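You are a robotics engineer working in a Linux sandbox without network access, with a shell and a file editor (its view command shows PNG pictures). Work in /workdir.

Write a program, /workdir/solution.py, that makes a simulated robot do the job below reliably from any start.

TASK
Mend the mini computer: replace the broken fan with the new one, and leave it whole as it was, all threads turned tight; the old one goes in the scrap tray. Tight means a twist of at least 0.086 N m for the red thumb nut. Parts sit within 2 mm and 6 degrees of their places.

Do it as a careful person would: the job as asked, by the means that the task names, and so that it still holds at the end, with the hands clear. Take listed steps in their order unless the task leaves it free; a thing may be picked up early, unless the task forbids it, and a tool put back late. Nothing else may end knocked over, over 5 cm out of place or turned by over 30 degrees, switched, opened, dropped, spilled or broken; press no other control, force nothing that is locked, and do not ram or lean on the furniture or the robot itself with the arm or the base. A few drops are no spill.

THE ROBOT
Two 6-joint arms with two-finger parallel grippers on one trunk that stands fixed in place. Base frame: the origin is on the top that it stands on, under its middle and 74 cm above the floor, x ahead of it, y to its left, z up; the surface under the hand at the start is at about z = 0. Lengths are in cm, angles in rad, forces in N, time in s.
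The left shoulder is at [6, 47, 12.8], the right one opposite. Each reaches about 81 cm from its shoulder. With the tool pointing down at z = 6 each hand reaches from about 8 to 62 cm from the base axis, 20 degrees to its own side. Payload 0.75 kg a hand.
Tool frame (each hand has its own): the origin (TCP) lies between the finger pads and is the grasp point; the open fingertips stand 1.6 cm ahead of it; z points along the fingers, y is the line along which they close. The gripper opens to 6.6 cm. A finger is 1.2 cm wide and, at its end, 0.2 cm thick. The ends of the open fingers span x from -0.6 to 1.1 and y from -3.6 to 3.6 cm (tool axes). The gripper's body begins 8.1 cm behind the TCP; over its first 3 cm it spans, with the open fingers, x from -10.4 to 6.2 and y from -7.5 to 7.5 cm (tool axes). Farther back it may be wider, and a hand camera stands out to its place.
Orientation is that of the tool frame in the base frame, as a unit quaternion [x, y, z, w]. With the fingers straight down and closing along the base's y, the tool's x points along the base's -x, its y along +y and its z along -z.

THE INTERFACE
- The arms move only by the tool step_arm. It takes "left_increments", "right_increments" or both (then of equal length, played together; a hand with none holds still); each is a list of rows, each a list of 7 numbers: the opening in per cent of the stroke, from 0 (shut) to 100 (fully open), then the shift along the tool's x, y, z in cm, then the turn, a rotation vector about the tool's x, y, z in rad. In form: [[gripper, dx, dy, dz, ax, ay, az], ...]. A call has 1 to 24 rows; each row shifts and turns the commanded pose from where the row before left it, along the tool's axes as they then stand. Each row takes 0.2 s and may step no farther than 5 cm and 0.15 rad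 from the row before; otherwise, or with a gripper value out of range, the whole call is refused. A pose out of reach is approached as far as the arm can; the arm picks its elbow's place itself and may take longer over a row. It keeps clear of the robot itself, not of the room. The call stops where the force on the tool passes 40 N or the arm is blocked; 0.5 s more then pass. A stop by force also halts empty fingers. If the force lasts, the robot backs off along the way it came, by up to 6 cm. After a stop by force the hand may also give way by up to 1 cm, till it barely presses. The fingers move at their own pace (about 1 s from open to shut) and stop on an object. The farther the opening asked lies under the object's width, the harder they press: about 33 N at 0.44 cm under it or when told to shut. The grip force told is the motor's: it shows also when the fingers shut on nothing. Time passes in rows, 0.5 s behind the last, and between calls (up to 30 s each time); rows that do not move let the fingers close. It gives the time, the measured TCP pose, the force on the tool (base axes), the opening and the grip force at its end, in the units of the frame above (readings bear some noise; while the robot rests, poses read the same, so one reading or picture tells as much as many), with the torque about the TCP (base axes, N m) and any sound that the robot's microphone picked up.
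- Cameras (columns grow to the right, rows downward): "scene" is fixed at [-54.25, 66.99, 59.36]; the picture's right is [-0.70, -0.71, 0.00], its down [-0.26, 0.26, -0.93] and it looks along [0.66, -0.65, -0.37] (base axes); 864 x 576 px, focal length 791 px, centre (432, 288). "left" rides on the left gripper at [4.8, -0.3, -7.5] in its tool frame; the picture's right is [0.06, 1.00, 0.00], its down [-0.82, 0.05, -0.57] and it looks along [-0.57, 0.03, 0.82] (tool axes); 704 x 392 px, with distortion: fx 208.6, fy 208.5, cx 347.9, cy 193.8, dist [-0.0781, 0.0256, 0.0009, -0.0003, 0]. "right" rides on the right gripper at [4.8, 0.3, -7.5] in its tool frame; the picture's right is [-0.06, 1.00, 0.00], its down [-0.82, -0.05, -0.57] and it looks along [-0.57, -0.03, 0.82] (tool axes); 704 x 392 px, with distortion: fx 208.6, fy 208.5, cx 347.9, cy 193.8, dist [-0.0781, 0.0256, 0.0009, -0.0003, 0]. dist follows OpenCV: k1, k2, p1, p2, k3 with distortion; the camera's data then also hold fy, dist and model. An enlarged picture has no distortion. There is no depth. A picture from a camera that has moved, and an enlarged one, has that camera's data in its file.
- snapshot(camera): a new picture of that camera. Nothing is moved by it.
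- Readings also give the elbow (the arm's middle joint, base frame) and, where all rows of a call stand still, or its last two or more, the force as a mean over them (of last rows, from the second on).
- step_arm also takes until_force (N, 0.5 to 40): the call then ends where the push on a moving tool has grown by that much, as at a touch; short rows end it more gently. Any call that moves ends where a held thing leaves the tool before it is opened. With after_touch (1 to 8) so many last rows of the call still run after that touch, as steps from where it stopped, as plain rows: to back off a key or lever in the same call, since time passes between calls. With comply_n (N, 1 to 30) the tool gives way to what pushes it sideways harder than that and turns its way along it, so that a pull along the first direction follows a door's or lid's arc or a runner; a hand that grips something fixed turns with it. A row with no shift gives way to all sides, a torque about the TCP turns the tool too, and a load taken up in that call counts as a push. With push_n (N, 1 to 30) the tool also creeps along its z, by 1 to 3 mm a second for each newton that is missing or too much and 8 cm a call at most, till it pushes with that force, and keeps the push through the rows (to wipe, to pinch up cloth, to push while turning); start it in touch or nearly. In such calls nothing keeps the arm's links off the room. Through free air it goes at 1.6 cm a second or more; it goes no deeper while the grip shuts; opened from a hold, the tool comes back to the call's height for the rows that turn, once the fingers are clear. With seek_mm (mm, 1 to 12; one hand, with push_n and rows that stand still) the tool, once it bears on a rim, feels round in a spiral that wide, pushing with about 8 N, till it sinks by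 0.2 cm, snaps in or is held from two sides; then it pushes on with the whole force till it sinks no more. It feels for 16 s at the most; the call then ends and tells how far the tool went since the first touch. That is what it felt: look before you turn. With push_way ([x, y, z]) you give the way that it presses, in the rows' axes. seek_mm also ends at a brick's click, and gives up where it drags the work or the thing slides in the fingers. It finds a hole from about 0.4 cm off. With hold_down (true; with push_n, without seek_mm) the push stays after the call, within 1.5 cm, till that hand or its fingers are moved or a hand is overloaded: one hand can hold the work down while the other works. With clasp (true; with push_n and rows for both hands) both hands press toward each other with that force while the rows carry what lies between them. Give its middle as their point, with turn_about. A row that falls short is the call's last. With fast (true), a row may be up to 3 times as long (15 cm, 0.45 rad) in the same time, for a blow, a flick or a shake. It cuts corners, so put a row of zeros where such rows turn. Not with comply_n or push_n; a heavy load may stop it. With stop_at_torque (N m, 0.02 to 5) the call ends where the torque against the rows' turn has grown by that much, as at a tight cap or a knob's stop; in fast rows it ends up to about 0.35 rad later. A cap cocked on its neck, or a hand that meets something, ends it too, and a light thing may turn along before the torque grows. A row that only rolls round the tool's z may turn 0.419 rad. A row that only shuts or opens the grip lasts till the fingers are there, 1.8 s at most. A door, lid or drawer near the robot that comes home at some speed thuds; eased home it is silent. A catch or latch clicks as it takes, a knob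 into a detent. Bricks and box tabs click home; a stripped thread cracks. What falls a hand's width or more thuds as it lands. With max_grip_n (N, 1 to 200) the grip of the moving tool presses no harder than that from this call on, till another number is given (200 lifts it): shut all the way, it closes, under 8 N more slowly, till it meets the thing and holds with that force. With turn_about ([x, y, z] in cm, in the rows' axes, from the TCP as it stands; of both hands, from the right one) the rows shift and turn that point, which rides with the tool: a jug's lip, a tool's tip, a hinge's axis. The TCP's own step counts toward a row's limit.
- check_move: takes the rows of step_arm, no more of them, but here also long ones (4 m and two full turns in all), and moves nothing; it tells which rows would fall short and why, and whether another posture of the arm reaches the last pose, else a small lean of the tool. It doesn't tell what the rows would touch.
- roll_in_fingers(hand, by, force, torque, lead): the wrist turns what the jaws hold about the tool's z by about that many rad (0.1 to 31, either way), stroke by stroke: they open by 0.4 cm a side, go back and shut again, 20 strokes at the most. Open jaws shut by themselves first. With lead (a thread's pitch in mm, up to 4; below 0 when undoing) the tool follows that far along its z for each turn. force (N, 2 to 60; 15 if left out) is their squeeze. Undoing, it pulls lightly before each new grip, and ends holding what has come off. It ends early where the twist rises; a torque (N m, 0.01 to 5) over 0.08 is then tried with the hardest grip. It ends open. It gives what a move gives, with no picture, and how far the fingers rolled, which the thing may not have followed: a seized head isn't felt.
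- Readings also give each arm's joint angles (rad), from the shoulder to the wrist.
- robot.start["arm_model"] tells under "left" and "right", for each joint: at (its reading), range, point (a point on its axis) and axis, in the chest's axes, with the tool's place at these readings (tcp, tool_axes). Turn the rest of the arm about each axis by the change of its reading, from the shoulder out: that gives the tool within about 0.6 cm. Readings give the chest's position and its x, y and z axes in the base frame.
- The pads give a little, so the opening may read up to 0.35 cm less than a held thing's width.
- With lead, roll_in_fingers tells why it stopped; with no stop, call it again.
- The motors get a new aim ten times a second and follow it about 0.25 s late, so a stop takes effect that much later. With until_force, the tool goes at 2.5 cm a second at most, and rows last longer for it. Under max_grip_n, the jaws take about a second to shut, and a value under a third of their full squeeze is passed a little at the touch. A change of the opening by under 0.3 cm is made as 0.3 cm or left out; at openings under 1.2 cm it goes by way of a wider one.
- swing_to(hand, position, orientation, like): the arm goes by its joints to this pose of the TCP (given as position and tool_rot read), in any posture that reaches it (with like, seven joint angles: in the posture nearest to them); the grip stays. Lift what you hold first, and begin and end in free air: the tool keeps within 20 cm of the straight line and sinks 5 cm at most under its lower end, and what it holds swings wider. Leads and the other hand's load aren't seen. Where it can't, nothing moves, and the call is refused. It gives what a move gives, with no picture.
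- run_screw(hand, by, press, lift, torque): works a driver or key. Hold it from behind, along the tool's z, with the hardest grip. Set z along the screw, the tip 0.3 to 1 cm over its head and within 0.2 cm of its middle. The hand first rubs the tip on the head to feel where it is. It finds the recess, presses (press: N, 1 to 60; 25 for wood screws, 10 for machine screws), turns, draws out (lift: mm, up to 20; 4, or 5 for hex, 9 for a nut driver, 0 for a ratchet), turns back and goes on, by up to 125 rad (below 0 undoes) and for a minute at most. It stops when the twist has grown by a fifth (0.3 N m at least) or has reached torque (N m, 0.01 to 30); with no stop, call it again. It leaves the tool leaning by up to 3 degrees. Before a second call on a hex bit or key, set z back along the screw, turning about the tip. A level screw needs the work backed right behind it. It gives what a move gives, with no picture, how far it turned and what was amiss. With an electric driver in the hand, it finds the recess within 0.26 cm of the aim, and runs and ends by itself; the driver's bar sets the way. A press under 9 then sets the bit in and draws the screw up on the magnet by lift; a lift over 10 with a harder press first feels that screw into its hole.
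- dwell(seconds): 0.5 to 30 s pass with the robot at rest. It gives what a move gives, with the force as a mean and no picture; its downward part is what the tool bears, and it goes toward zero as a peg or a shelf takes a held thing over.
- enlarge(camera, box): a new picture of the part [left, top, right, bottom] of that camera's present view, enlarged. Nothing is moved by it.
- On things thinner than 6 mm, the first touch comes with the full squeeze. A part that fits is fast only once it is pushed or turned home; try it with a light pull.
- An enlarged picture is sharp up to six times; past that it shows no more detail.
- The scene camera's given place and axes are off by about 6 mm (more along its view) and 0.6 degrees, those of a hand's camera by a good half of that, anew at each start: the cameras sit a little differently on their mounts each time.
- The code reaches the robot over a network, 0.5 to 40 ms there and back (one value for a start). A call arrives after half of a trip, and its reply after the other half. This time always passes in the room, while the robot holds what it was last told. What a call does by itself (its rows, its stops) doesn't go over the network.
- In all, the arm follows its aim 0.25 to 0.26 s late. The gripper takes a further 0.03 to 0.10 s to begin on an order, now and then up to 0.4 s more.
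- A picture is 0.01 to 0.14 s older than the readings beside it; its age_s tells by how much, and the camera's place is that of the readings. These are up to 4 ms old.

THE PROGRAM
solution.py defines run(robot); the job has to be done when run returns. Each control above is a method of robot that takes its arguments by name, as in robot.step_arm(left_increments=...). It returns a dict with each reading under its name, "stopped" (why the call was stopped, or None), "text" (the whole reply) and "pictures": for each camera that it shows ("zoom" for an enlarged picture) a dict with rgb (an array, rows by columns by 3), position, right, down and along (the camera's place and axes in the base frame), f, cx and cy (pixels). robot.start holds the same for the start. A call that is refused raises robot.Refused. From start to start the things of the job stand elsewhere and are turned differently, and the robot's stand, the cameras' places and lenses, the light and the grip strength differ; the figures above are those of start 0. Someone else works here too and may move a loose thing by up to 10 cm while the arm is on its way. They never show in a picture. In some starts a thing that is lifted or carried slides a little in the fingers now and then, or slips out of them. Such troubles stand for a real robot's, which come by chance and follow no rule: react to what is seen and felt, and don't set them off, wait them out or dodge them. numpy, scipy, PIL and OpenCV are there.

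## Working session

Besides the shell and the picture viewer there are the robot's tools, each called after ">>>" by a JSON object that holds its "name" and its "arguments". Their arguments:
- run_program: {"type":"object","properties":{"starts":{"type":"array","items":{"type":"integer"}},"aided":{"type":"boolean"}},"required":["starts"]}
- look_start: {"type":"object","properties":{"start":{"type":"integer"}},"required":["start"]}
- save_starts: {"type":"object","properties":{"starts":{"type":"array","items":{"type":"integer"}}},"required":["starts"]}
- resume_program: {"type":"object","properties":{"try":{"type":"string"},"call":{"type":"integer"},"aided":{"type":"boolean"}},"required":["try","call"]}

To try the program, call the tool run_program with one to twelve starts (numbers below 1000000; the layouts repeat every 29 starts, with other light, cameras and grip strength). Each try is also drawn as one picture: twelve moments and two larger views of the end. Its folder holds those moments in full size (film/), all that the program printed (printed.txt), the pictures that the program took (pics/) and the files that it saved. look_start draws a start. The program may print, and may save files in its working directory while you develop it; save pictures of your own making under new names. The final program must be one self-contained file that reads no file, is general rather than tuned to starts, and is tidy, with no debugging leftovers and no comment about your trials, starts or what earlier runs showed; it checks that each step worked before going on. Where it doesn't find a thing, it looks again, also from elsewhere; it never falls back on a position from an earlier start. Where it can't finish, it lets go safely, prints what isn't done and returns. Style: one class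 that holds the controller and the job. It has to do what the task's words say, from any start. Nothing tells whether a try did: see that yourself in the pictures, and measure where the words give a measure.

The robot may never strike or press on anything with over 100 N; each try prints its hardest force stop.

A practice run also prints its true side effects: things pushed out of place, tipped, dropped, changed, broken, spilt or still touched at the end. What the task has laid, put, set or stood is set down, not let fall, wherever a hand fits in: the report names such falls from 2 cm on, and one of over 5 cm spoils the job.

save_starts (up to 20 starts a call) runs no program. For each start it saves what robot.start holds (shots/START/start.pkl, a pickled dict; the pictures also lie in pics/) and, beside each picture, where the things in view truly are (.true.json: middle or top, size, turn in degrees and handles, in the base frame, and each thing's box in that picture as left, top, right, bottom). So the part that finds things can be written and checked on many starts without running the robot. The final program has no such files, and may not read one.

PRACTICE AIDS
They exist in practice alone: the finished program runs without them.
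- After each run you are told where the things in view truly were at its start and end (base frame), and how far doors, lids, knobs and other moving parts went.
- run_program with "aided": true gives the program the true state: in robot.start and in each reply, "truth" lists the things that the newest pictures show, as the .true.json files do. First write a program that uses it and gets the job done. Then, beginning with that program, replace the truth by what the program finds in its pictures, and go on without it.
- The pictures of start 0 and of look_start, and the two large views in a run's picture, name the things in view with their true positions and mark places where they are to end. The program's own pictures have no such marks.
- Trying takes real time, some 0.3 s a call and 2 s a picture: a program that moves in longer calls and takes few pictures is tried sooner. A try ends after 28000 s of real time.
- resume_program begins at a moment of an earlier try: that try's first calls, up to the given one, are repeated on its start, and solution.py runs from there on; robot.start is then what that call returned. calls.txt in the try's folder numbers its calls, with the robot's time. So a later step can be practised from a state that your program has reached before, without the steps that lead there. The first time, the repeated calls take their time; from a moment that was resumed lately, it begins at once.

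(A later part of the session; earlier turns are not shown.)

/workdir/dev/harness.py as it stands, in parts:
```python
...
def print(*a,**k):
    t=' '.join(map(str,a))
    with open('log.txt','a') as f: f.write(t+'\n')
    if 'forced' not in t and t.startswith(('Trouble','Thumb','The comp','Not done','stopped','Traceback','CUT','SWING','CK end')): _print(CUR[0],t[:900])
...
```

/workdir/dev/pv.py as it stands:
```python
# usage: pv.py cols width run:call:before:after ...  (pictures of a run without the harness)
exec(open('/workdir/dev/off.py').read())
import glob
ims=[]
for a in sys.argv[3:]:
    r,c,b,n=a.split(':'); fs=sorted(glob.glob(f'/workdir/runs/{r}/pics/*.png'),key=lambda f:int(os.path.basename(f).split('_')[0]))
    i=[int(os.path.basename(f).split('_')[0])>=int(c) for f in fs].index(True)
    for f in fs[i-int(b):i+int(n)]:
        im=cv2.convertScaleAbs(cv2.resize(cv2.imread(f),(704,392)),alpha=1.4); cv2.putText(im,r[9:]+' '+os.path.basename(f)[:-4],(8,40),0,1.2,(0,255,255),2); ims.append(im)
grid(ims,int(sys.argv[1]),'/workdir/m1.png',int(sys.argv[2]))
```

View /workdir/m1.png

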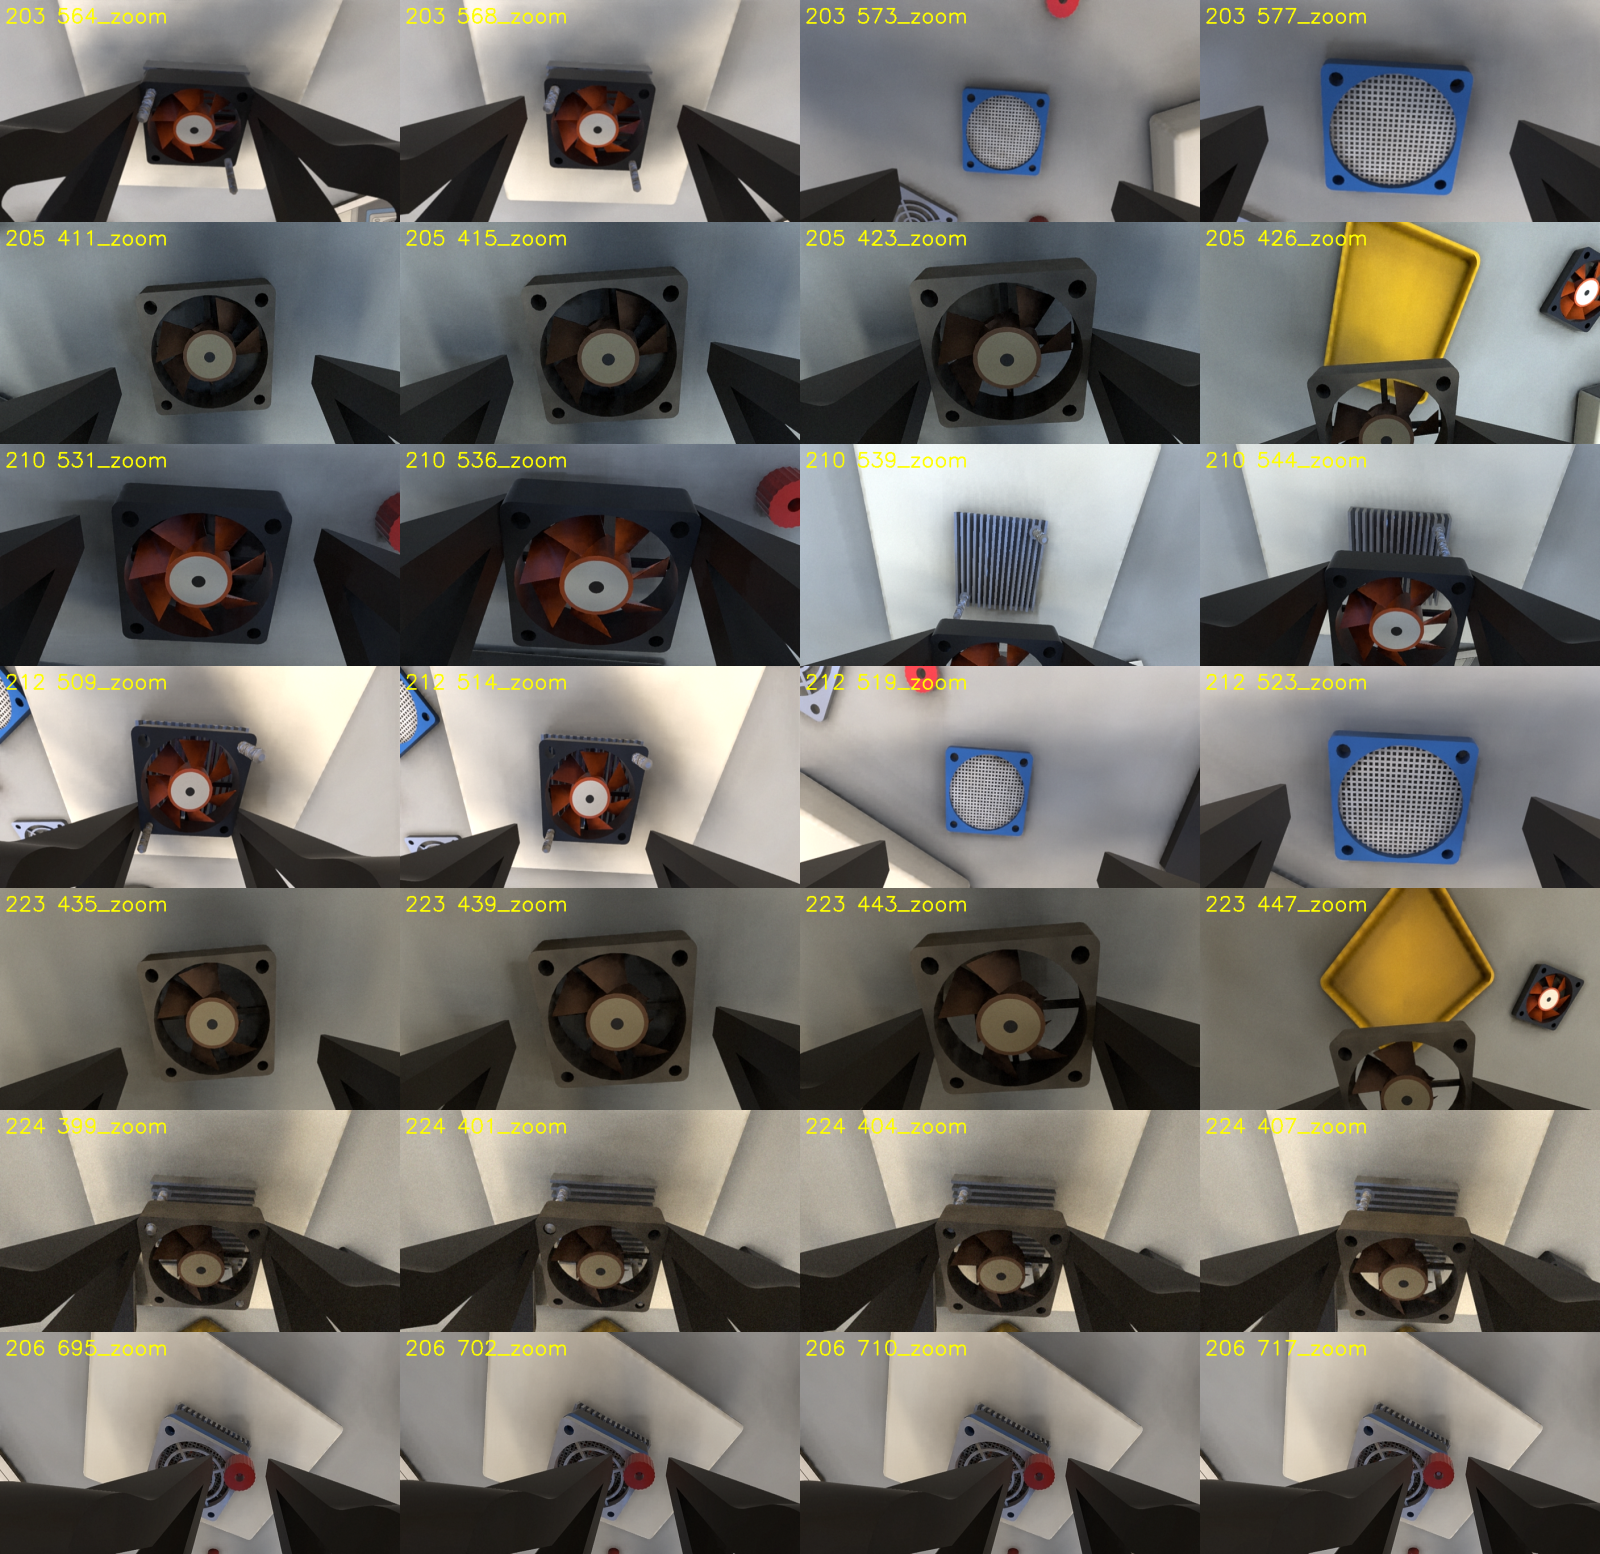

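```bash
cd /workdir && A=""; for s in 203 205 210 212 223 224 206; do n=$(ls runs/052_start$s/pics | grep -E "_(left|right).png" | sort -n | tail -1 | cut -d_ -f1); A="$A 052_start$s:$n:3:1"; done; echo $A; python3 dev/pv.py 4 400 $A
```

```text
052_start203:636:3:1 052_start205:480:3:1 052_start210:601:3:1 052_start212:582:3:1 052_start223:501:3:1 052_start224:460:3:1 052_start206:778:3:1
```

View /workdir/m1.png

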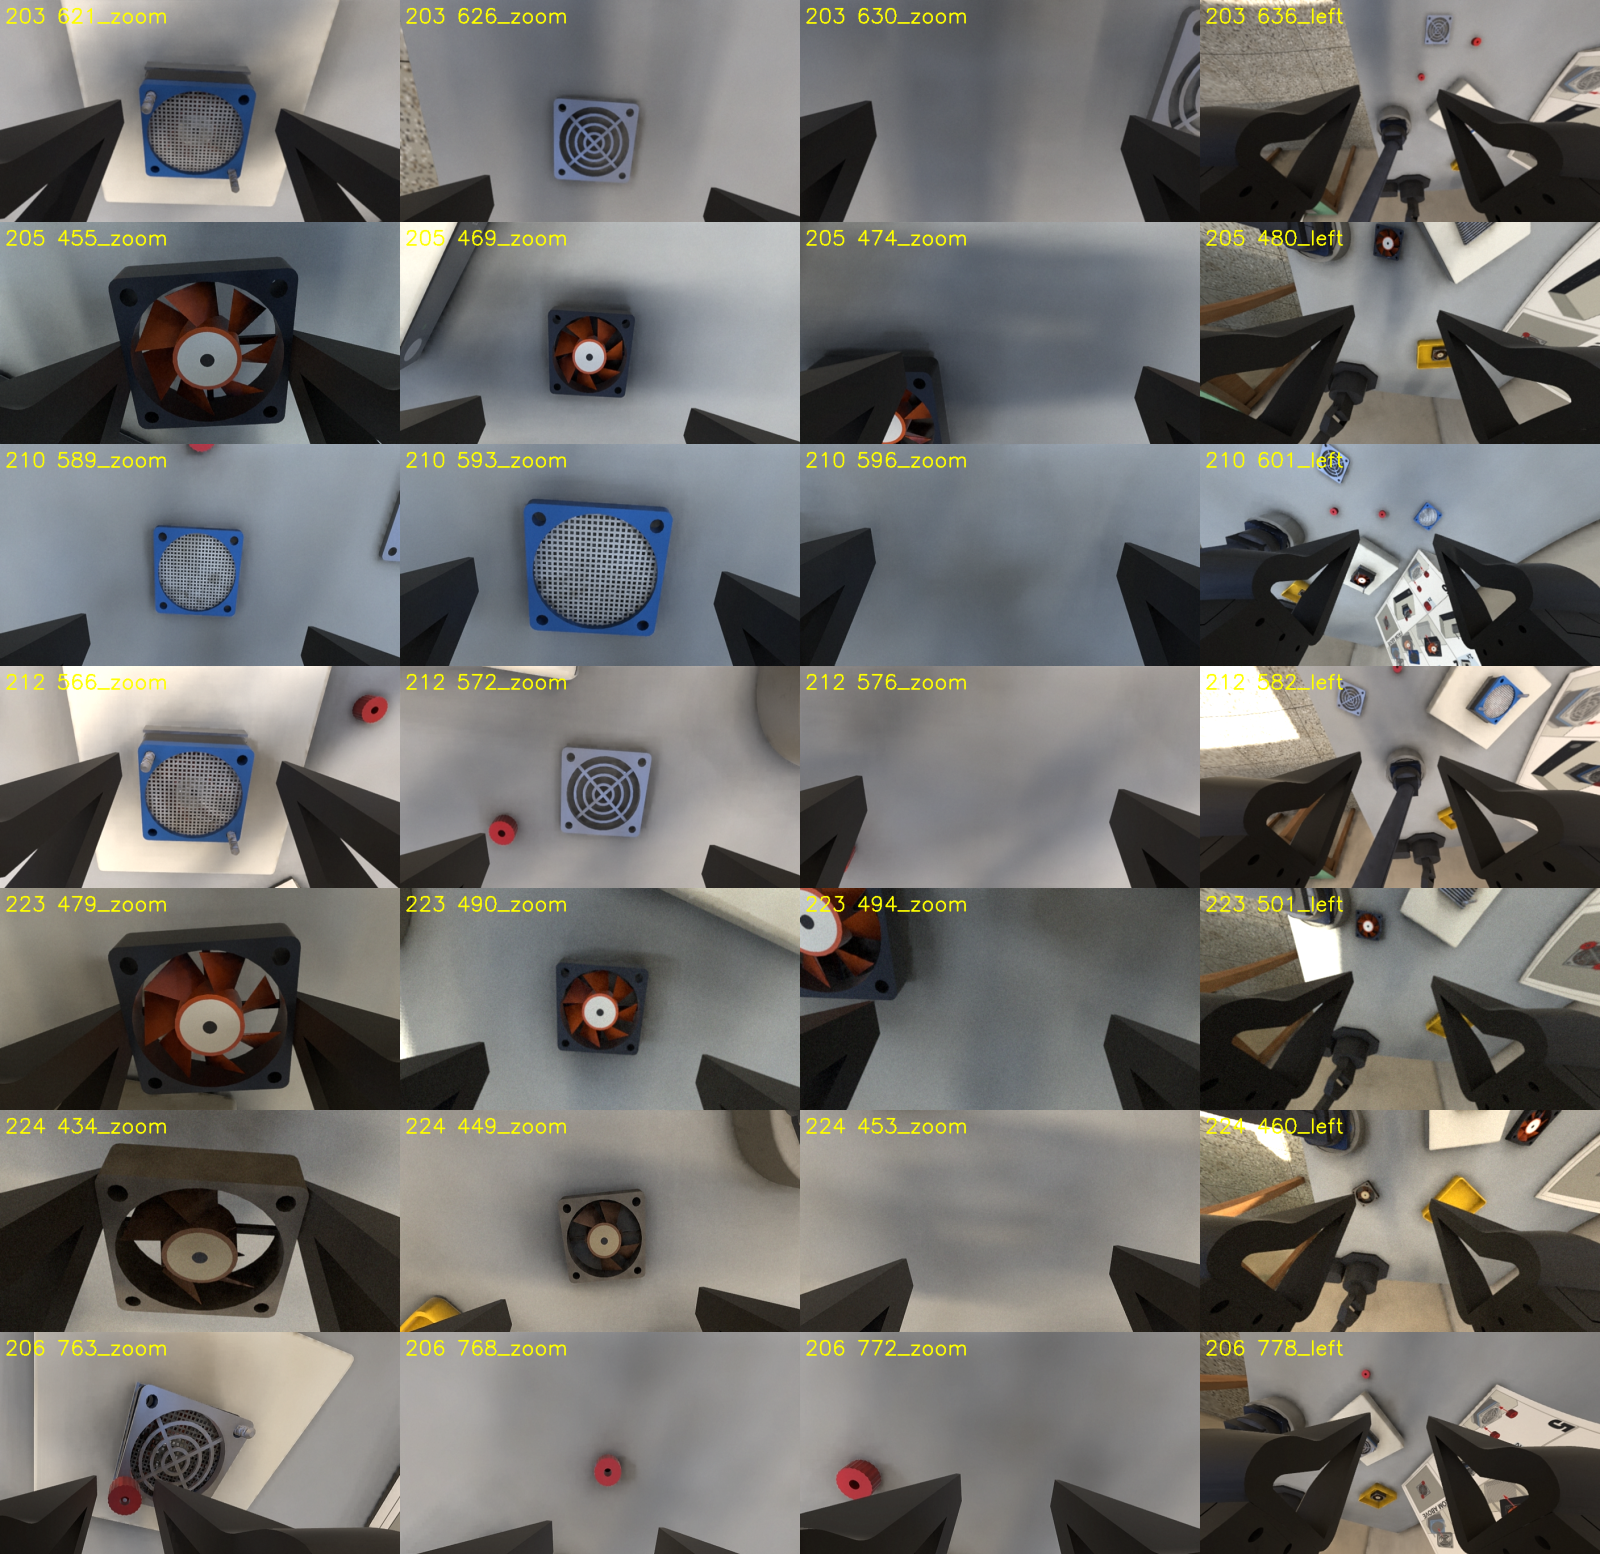

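View /workdir/runs/052_start225/film.png

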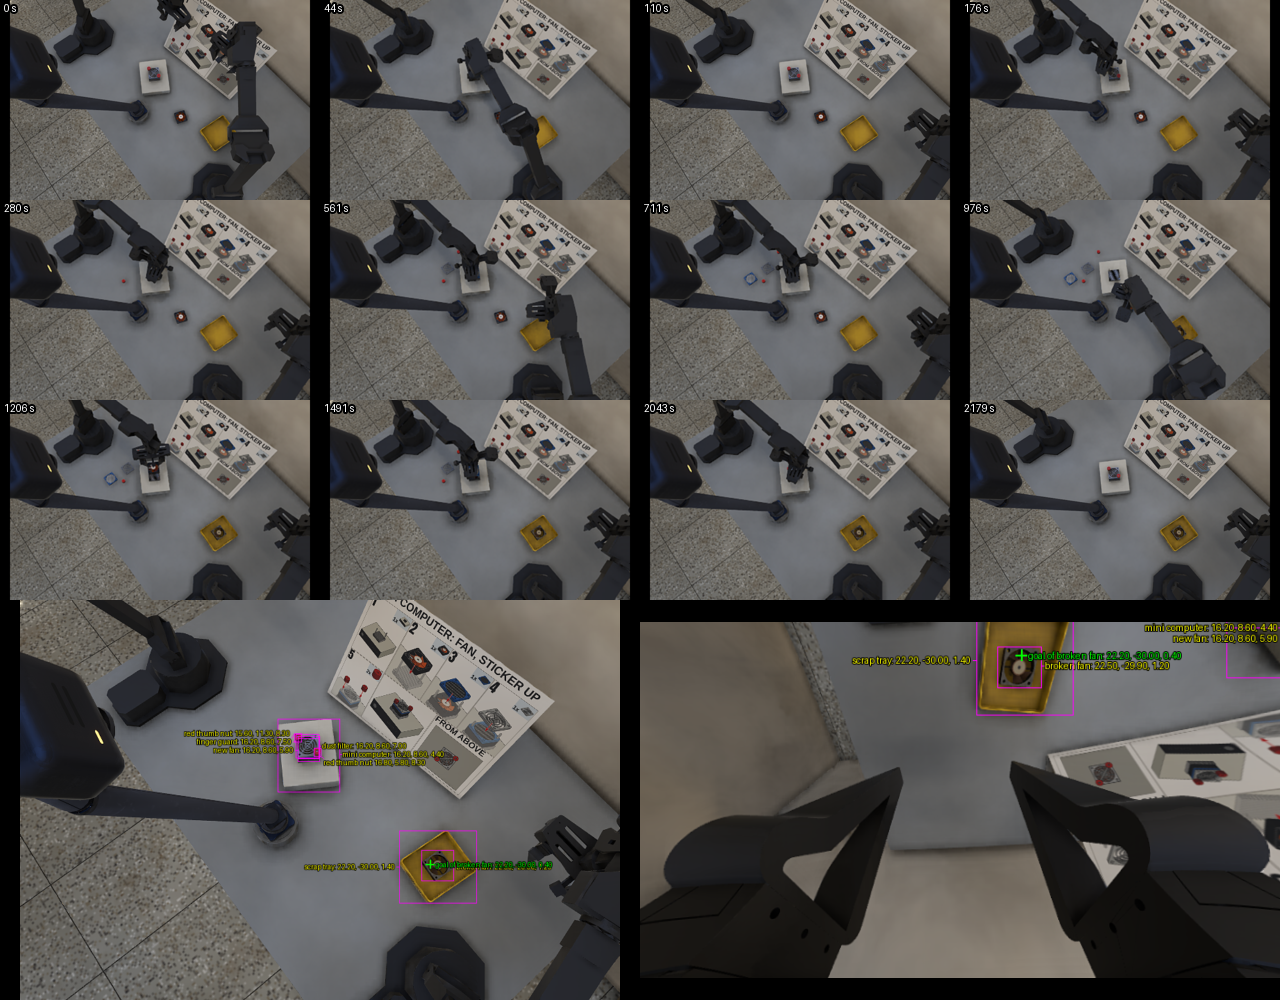

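```bash
cd /workdir && ls runs/052_start225/pics | grep png | sort -n | tr '\n' ' ' | sed 's/_zoom.png//g' | cut -c1-1500; echo; ls runs/052_start221/pics | grep png | sort -n | tr '\n' ' ' | sed 's/_zoom.png//g' | cut -c1-1500
```

```text
000_left.png 000_right.png 000_scene.png 004_scene.png 005 010_right.png 011 012 014 017 019 023 032 035 041_left.png 042 043 045 048 050 054 063 072_scene.png 073 074_scene.png 075 076_scene.png 077 082 089 097 103 109 115 121 127 135 143 154 158 165 173 179 184 190 197 202 205 217 221 225 227 229 231 233 235 237 242 253 258 264 266 268 270 290 292 294 296 298 300 302 304 314 325 329 352 354 356 358 360 362 364 366 368 370 372 374 376 379 388 401 405 409 418 421 424 432 433 436 440 442 446 450 463 467 469 479 482 486 491 495 499 502 509 512 518 522 528 531 538 541 545 548 553 556 561 567 580 584 587 593 598 601 607 608 610 612 614 616 618 621 623 625 627 629 631 633 635 637 641 646 650 653 657 660 665 671 672 674 676 678 680 682 684 686 690 695 699 702 712_left.png 713 717 721 724 728 731 735 741 742 744 747 749 751 755 760 764 767 771 774 778 782 789 794 802 809 817 825 832 840 855 874 879 883 886 890 893 897 907 910 918 925 929 938 945 952 961 968 976 992 1013 

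000_left.png 000_right.png 000_scene.png 004_scene.png 005 010_right.png 011 012 014 017 019 023 031 034 041_left.png 042 043 045 047 050 053 062 067_scene.png 068 069_scene.png 070 071_scene.png 072 077 081 089 095 102 108 114 120 128 137 148 153 161 167 173 178 186 193 199 205 217 221 225 227 229 231 240 244 247 249 252 254 256 258 260 264 275 280 283 285 287 289 308 310 312 314 316 318 320 322 324 326 329 331 333 342 353 358 380 382 384 386 388 390 392 395 398 401 403 405 407 409 411 413 416 419 421 424 426 428 430 432 435 437 439 441 443 445 447 450 452 454 457 459 461 463 471 483 487 491 502 505 508 519 520 524 529 533 538 541 545 550 551 553 555 557 559 561 563 565 567 569 571 573 577 582 587 590 594 597 603 609 610 612 614 616 618 620 622 624 626 630 635 639 642 646 650 654 658 659 661 663 665 667 671 676 680 683 688 691 696 701 708 712 721 729 736 743 750 766 804 828 834 838 841 845 848 853 863 866 870 877 881 889 896 903 913 920 927 942 961 
```

```bash
cd /workdir && python3 dev/pv.py 4 400 052_start225:495:0:12 052_start225:593:0:4 052_start221:487:0:8
```

```text
(no output)
```

View /workdir/m1.png

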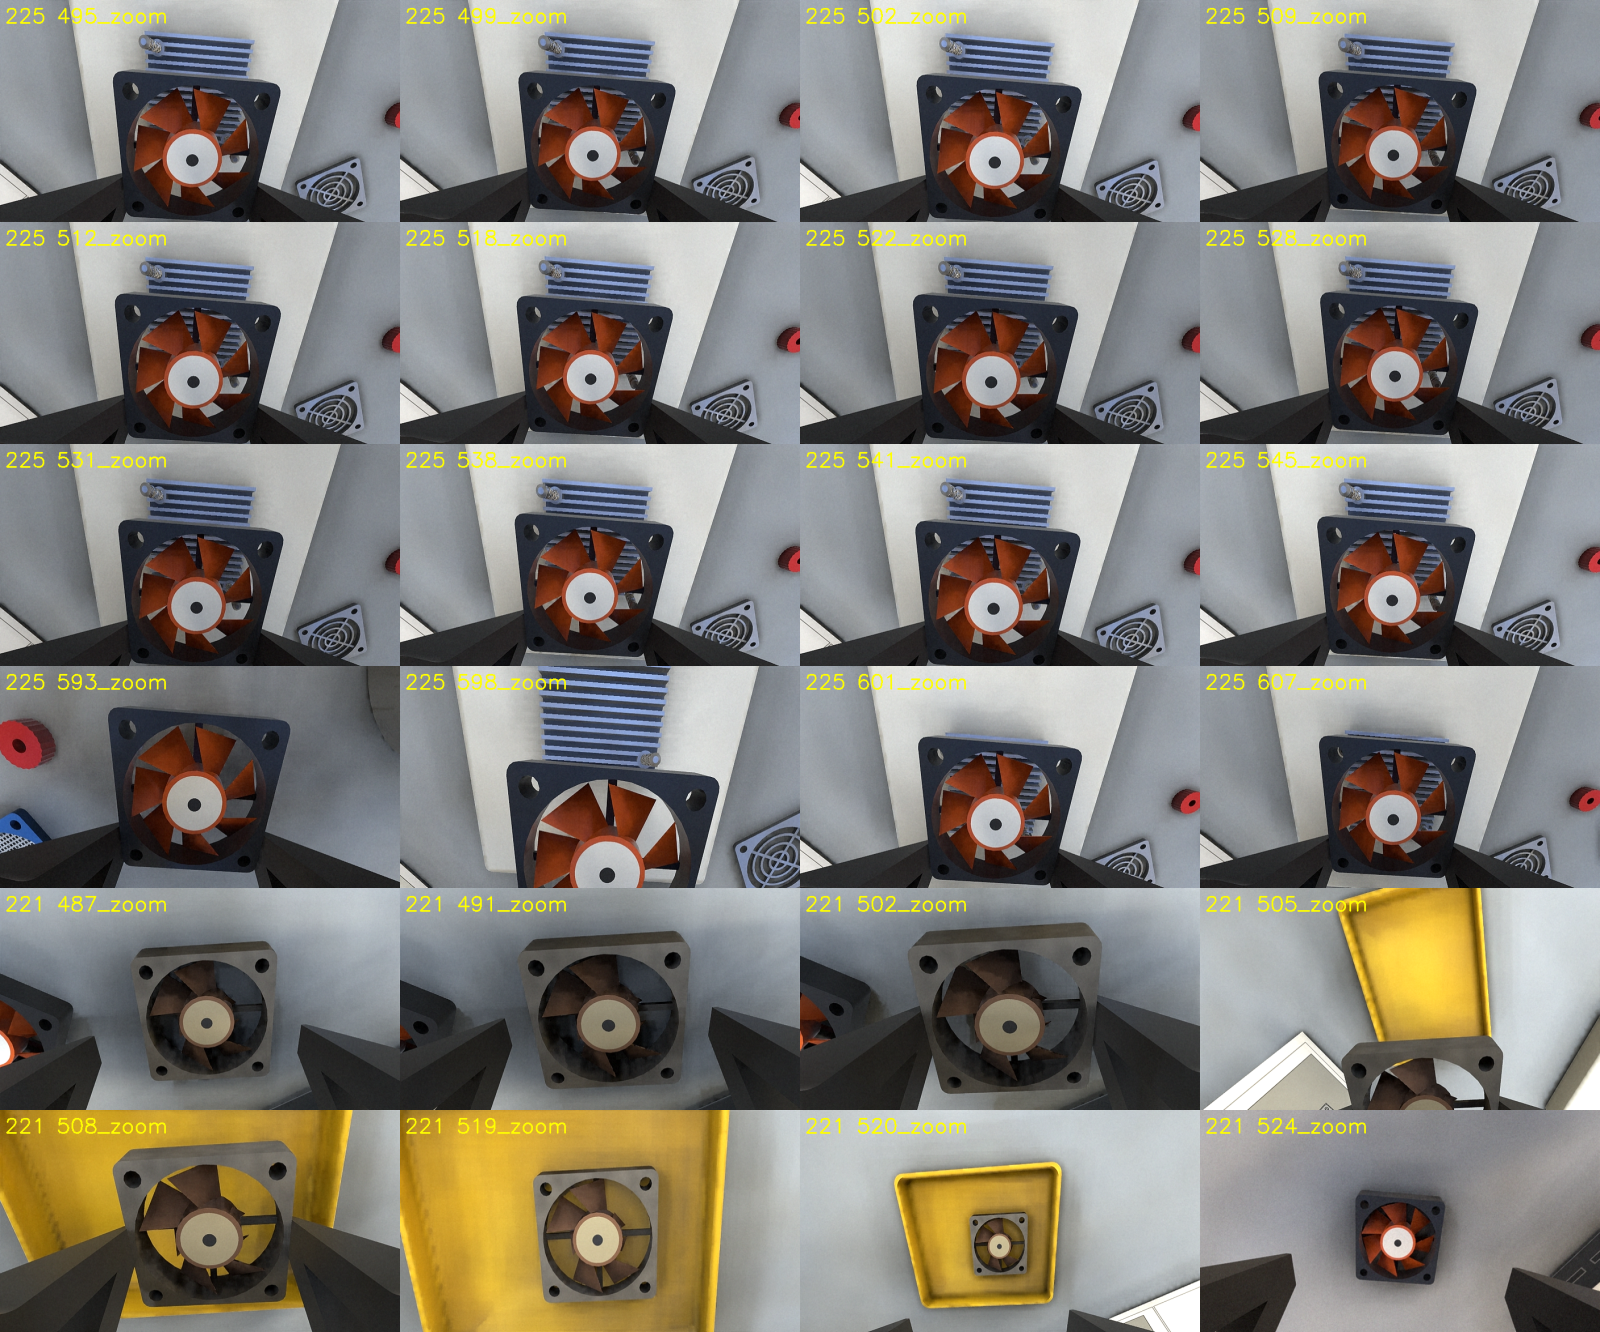

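```bash
cd /workdir && ls runs/052_start221/film; python3 - <<'E'
import cv2,glob,numpy as np
for f in sorted(glob.glob('/workdir/runs/052_start221/film/*')):
    im=cv2.imread(f)
    if im is None: continue
    h=cv2.cvtColor(im,cv2.COLOR_BGR2HSV); m=((abs(h[...,0].astype(int)-23)<6)&(h[...,1]>150)).astype(np.uint8)
    n,l,st,c=cv2.connectedComponentsWithStats(m); k=1+st[1:,4].argmax() if n>1 else 0
    print(f[-22:],st[k])
E
python3 dev/pv.py 4 400 052_start225:352:0:1 052_start225:368:0:6 052_start225:463:0:5
```

```text
00_0s.png
01_43s.png
02_96s.png
03_152s.png
04_253s.png
05_419s.png
06_626s.png
07_774s.png
08_957s.png
09_1244s.png
10_1533s.png
11_1881s.png
tart221/film/00_0s.png [ 354  166   68   63 2397]
art221/film/01_43s.png [ 356  166   66   51 1743]
art221/film/02_96s.png [ 354  166   68   63 2377]
rt221/film/03_152s.png [ 354  166   68   63 2378]
rt221/film/04_253s.png [ 354  166   68   63 2374]
rt221/film/05_419s.png [ 354  166   68   63 2373]
rt221/film/06_626s.png [ 354  166   68   63 2371]
rt221/film/07_774s.png [ 354  166   68   63 2370]
rt221/film/08_957s.png [ 354  166   68   63 2374]
t221/film/09_1244s.png [ 357  168   67   64 1949]
t221/film/10_1533s.png [ 357  168   67   64 1950]
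t221/film/11_1881s.png [ 357  168   67   63 1962]
```

View /workdir/m1.png

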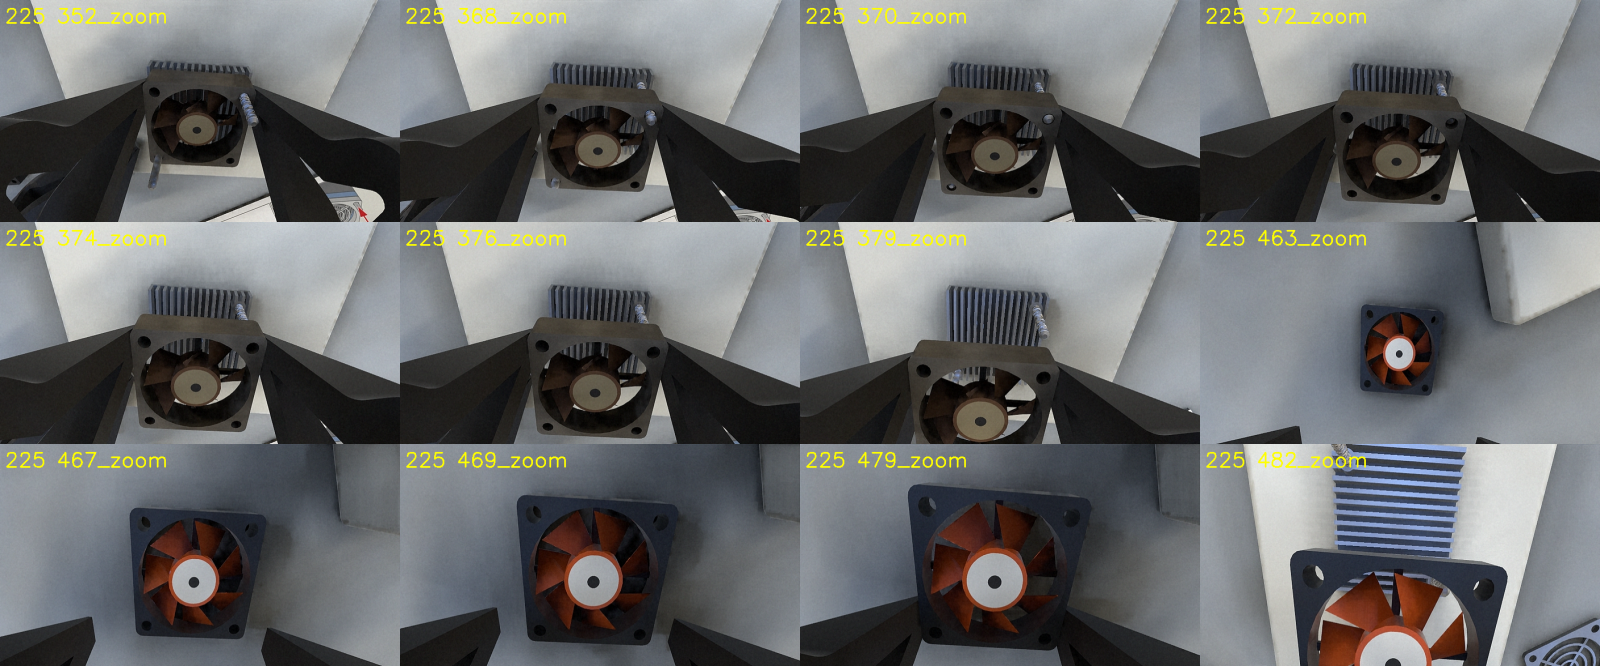

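```bash
cd /workdir; cat > dev/p13.py <<'E'
import re,glob,numpy as np
for f in sorted(glob.glob('/workdir/runs/0[345]*/log.txt')):
    t=open(f).read()
    if '===== 6' not in t or f.split('/')[3]<'039': continue
    a,b=t.split('===== 6')[:2]; b=b.split('===== 7')[0]
    P=lambda s:[(int(k),float(sh),np.array(x.split(),float),float(y.split()[0])) for k,sh,x,y in re.findall(r'^ pc (\d+) ([\d.]+) \[(.*?)\] \[(.*?)\]',s,re.M)]
    pa,pb=P(a),P(b)
    if not pa or len(pb)<2: continue
    y=np.radians(pb[0][3]); R=np.array([[np.cos(y),np.sin(y)],[-np.sin(y),np.cos(y)]])
    sh=re.findall(r'shut \S+ \S+ \[(.*?)\]',b)
    print(f.split('/')[3],pb[0][0],pb[0][1],'jump',(R@(pb[0][2]-pa[-1][2])[:2]*10).round(1),'next',(R@(pb[1][2]-pb[0][2])[:2]*10).round(1),'hold',sh[-1].split()[0],'dips',b.count('dipped'),'trk',b.count('tracking'))
E
python3 dev/p13.py
```

```text
039_start30 192 0.96 jump [-0.2 -1. ] next [0.6 0.6] hold -12.1 dips 2 trk 0
039_start34 148 0.98 jump [-0.1 -0.2] next [-0.   0.1] hold -12.2 dips 1 trk 0
039_start35 139 0.98 jump [-0.3 -0.2] next [-0.4  0.8] hold -12.3 dips 1 trk 0
039_start36 173 0.85 jump [ 1.7 -2.4] next [-2.6  2.7] hold -11.2 dips 1 trk 0
039_start39 148 0.95 jump [-0.6 -0.1] next [-0.2  0.4] hold -12.7 dips 1 trk 0
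039_start40 152 0.98 jump [-0.5  0.5] next [-0.1 -0. ] hold -13. dips 1 trk 0
039_start41 141 1.0 jump [ 1.3 -0.4] next [ 0.3 -0. ] hold 20.4 dips 2 trk 1
039_start44 143 0.85 jump [-9.7  0.2] next [10.3 -0.2] hold -12.1 dips 1 trk 2
039_start45 192 0.98 jump [-0.5  0.1] next [ 0.1 -0.1] hold -11.5 dips 1 trk 0
039_start46 149 0.97 jump [-0.7  0.4] next [ 0.2 -0.3] hold -11.7 dips 1 trk 0
039_start53 153 0.98 jump [-0.   0.8] next [ 0.1 -0.1] hold -11.7 dips 1 trk 0
039_start56 142 0.95 jump [-0.2  0.3] next [0.2 0.2] hold -11.9 dips 1 trk 0
042_start122 146 0.97 jump [-0.6  0.5] next [ 0.2 -0.5] hold -13. dips 1 trk 0
042_start151 153 0.96 jump [-0.8 -0.5] next [ 1.2 -0.6] hold -12.5 dips 1 trk 0
042_start33 143 0.9 jump [-0.7  1.2] next [ 7.4 -0.4] hold -12.2 dips 1 trk 1
042_start37 161 0.96 jump [-0.4  0. ] next [-0.1  0.2] hold -12.9 dips 1 trk 0
042_start48 150 0.96 jump [-0.1  0. ] next [-0.1  0.2] hold -12.4 dips 1 trk 0
042_start57 144 0.99 jump [-0.1  0.7] next [0.4 0.1] hold -12.1 dips 1 trk 0
042_start63 163 0.93 jump [-0.6 -1.2] next [-0.   0.6] hold -11.4 dips 1 trk 0
042_start64 143 1.0 jump [-0.1  0.3] next [ 0.4 -0. ] hold 18.7 dips 1 trk 0
042_start66 159 0.98 jump [-0.6  0.2] next [-0.1 -0.2] hold -12.8 dips 1 trk 0
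042_start69 148 0.93 jump [ 0.8 -0.1] next [0.  0.5] hold -12.8 dips 1 trk 0
042_start93 162 0.98 jump [ 0.1 -0.1] next [ 0.6 -0.4] hold -12.2 dips 1 trk 0
042_start98 176 0.97 jump [-0.7  0.8] next [-0.   0.1] hold -12.3 dips 1 trk 0
048_start1 206 0.99 jump [-0.1  0.3] next [-0.  -0.2] hold -11.7 dips 1 trk 0
048_start12 146 0.67 jump [-2.7  1.3] next [ 2.1 -1.1] hold -11.9 dips 1 trk 2
048_start21 191 0.95 jump [-1.3 -1.9] next [2.8 2.9] hold -12.3 dips 1 trk 0
048_start25 154 0.98 jump [ 0.2 -0.4] next [-0.1 -0.1] hold -11.7 dips 1 trk 0
048_start26 158 0.97 jump [ 8.9 -0.5] next [0. 0.] hold -12.2 dips 1 trk 1
048_start5 177 0.92 jump [-0.  -0.7] next [-0.6 -0.2] hold -11.4 dips 1 trk 0
048_start9 210 0.99 jump [-0.1  1.3] next [0.2 0.4] hold -12.2 dips 1 trk 0
051_start0 222 0.99 jump [ 0.4 -0.4] next [0.4 0.2] hold -11.9 dips 1 trk 0
051_start12 171 0.99 jump [-0.7 -1.4] next [ 0.6 -0. ] hold -12. dips 1 trk 0
051_start14 167 0.95 jump [-0.1  0. ] next [0.2 0.7] hold -11.3 dips 1 trk 0
051_start19 179 0.99 jump [-0.6 -0. ] next [-0.4 -0.3] hold -11.1 dips 1 trk 0
051_start2 184 0.93 jump [ 0.8 -0.2] next [-0.4  0.1] hold -12.1 dips 1 trk 0
051_start21 206 0.9 jump [ 2.8 -2.6] next [ 0.3 -0.1] hold -11.7 dips 2 trk 2
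051_start22 200 0.98 jump [ 0.2 -1.2] next [-0.1  0.4] hold -12.3 dips 1 trk 0
051_start23 178 0.97 jump [-0.3  2.6] next [ 0.3 -0.5] hold -13.1 dips 1 trk 0
051_start3 271 0.9 jump [ 0.6 -0.7] next [-0.3  0.6] hold -12.2 dips 1 trk 0
051_start5 169 0.97 jump [ 0.3 -1.7] next [-0.7  0.8] hold -11.6 dips 1 trk 0
051_start6 174 0.97 jump [-0.1 -0.3] next [-0.4 -0.5] hold -13.4 dips 1 trk 0
```

```bash
cd /workdir && md5sum solution.py dev/old/v49/solution.py && wc solution.py && python3 dev/lint.py; awk 'length>120' solution.py | wc -l; ls; grep -n -i -E "truth|open\(|pickle|start [0-9]|trial|debug|TODO" solution.py
```

```text
9e129c237956a074499af27cac1d04e3  solution.py
9e129c237956a074499af27cac1d04e3  dev/old/v49/solution.py
 1693 11010 86837 solution.py
unused top []
unused methods [] dups set()
stored never read set()
self undefined set()
undefined stud top
undefined x top
undefined s top
undefined edge top
undefined r top
undefined n top
undefined k top
prints ["print(f'Thumb nut tightened to about {np.mean(twists[-2:]):.2f} N m.')", "print('Trouble:', trouble)", "print('Trouble:', trouble)", "print('Not done:', '; '.join(name for name, *_ in steps[done:]))", "print('The computer is mended.')"]
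0
dev
m1.png
m2.png
p3a.txt
p3b.txt
pics
runs
shots
solution.py
start0
summ.py
```

```bash
cd /workdir; ls tries 2>/dev/null | tail -15
```

```text
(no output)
```

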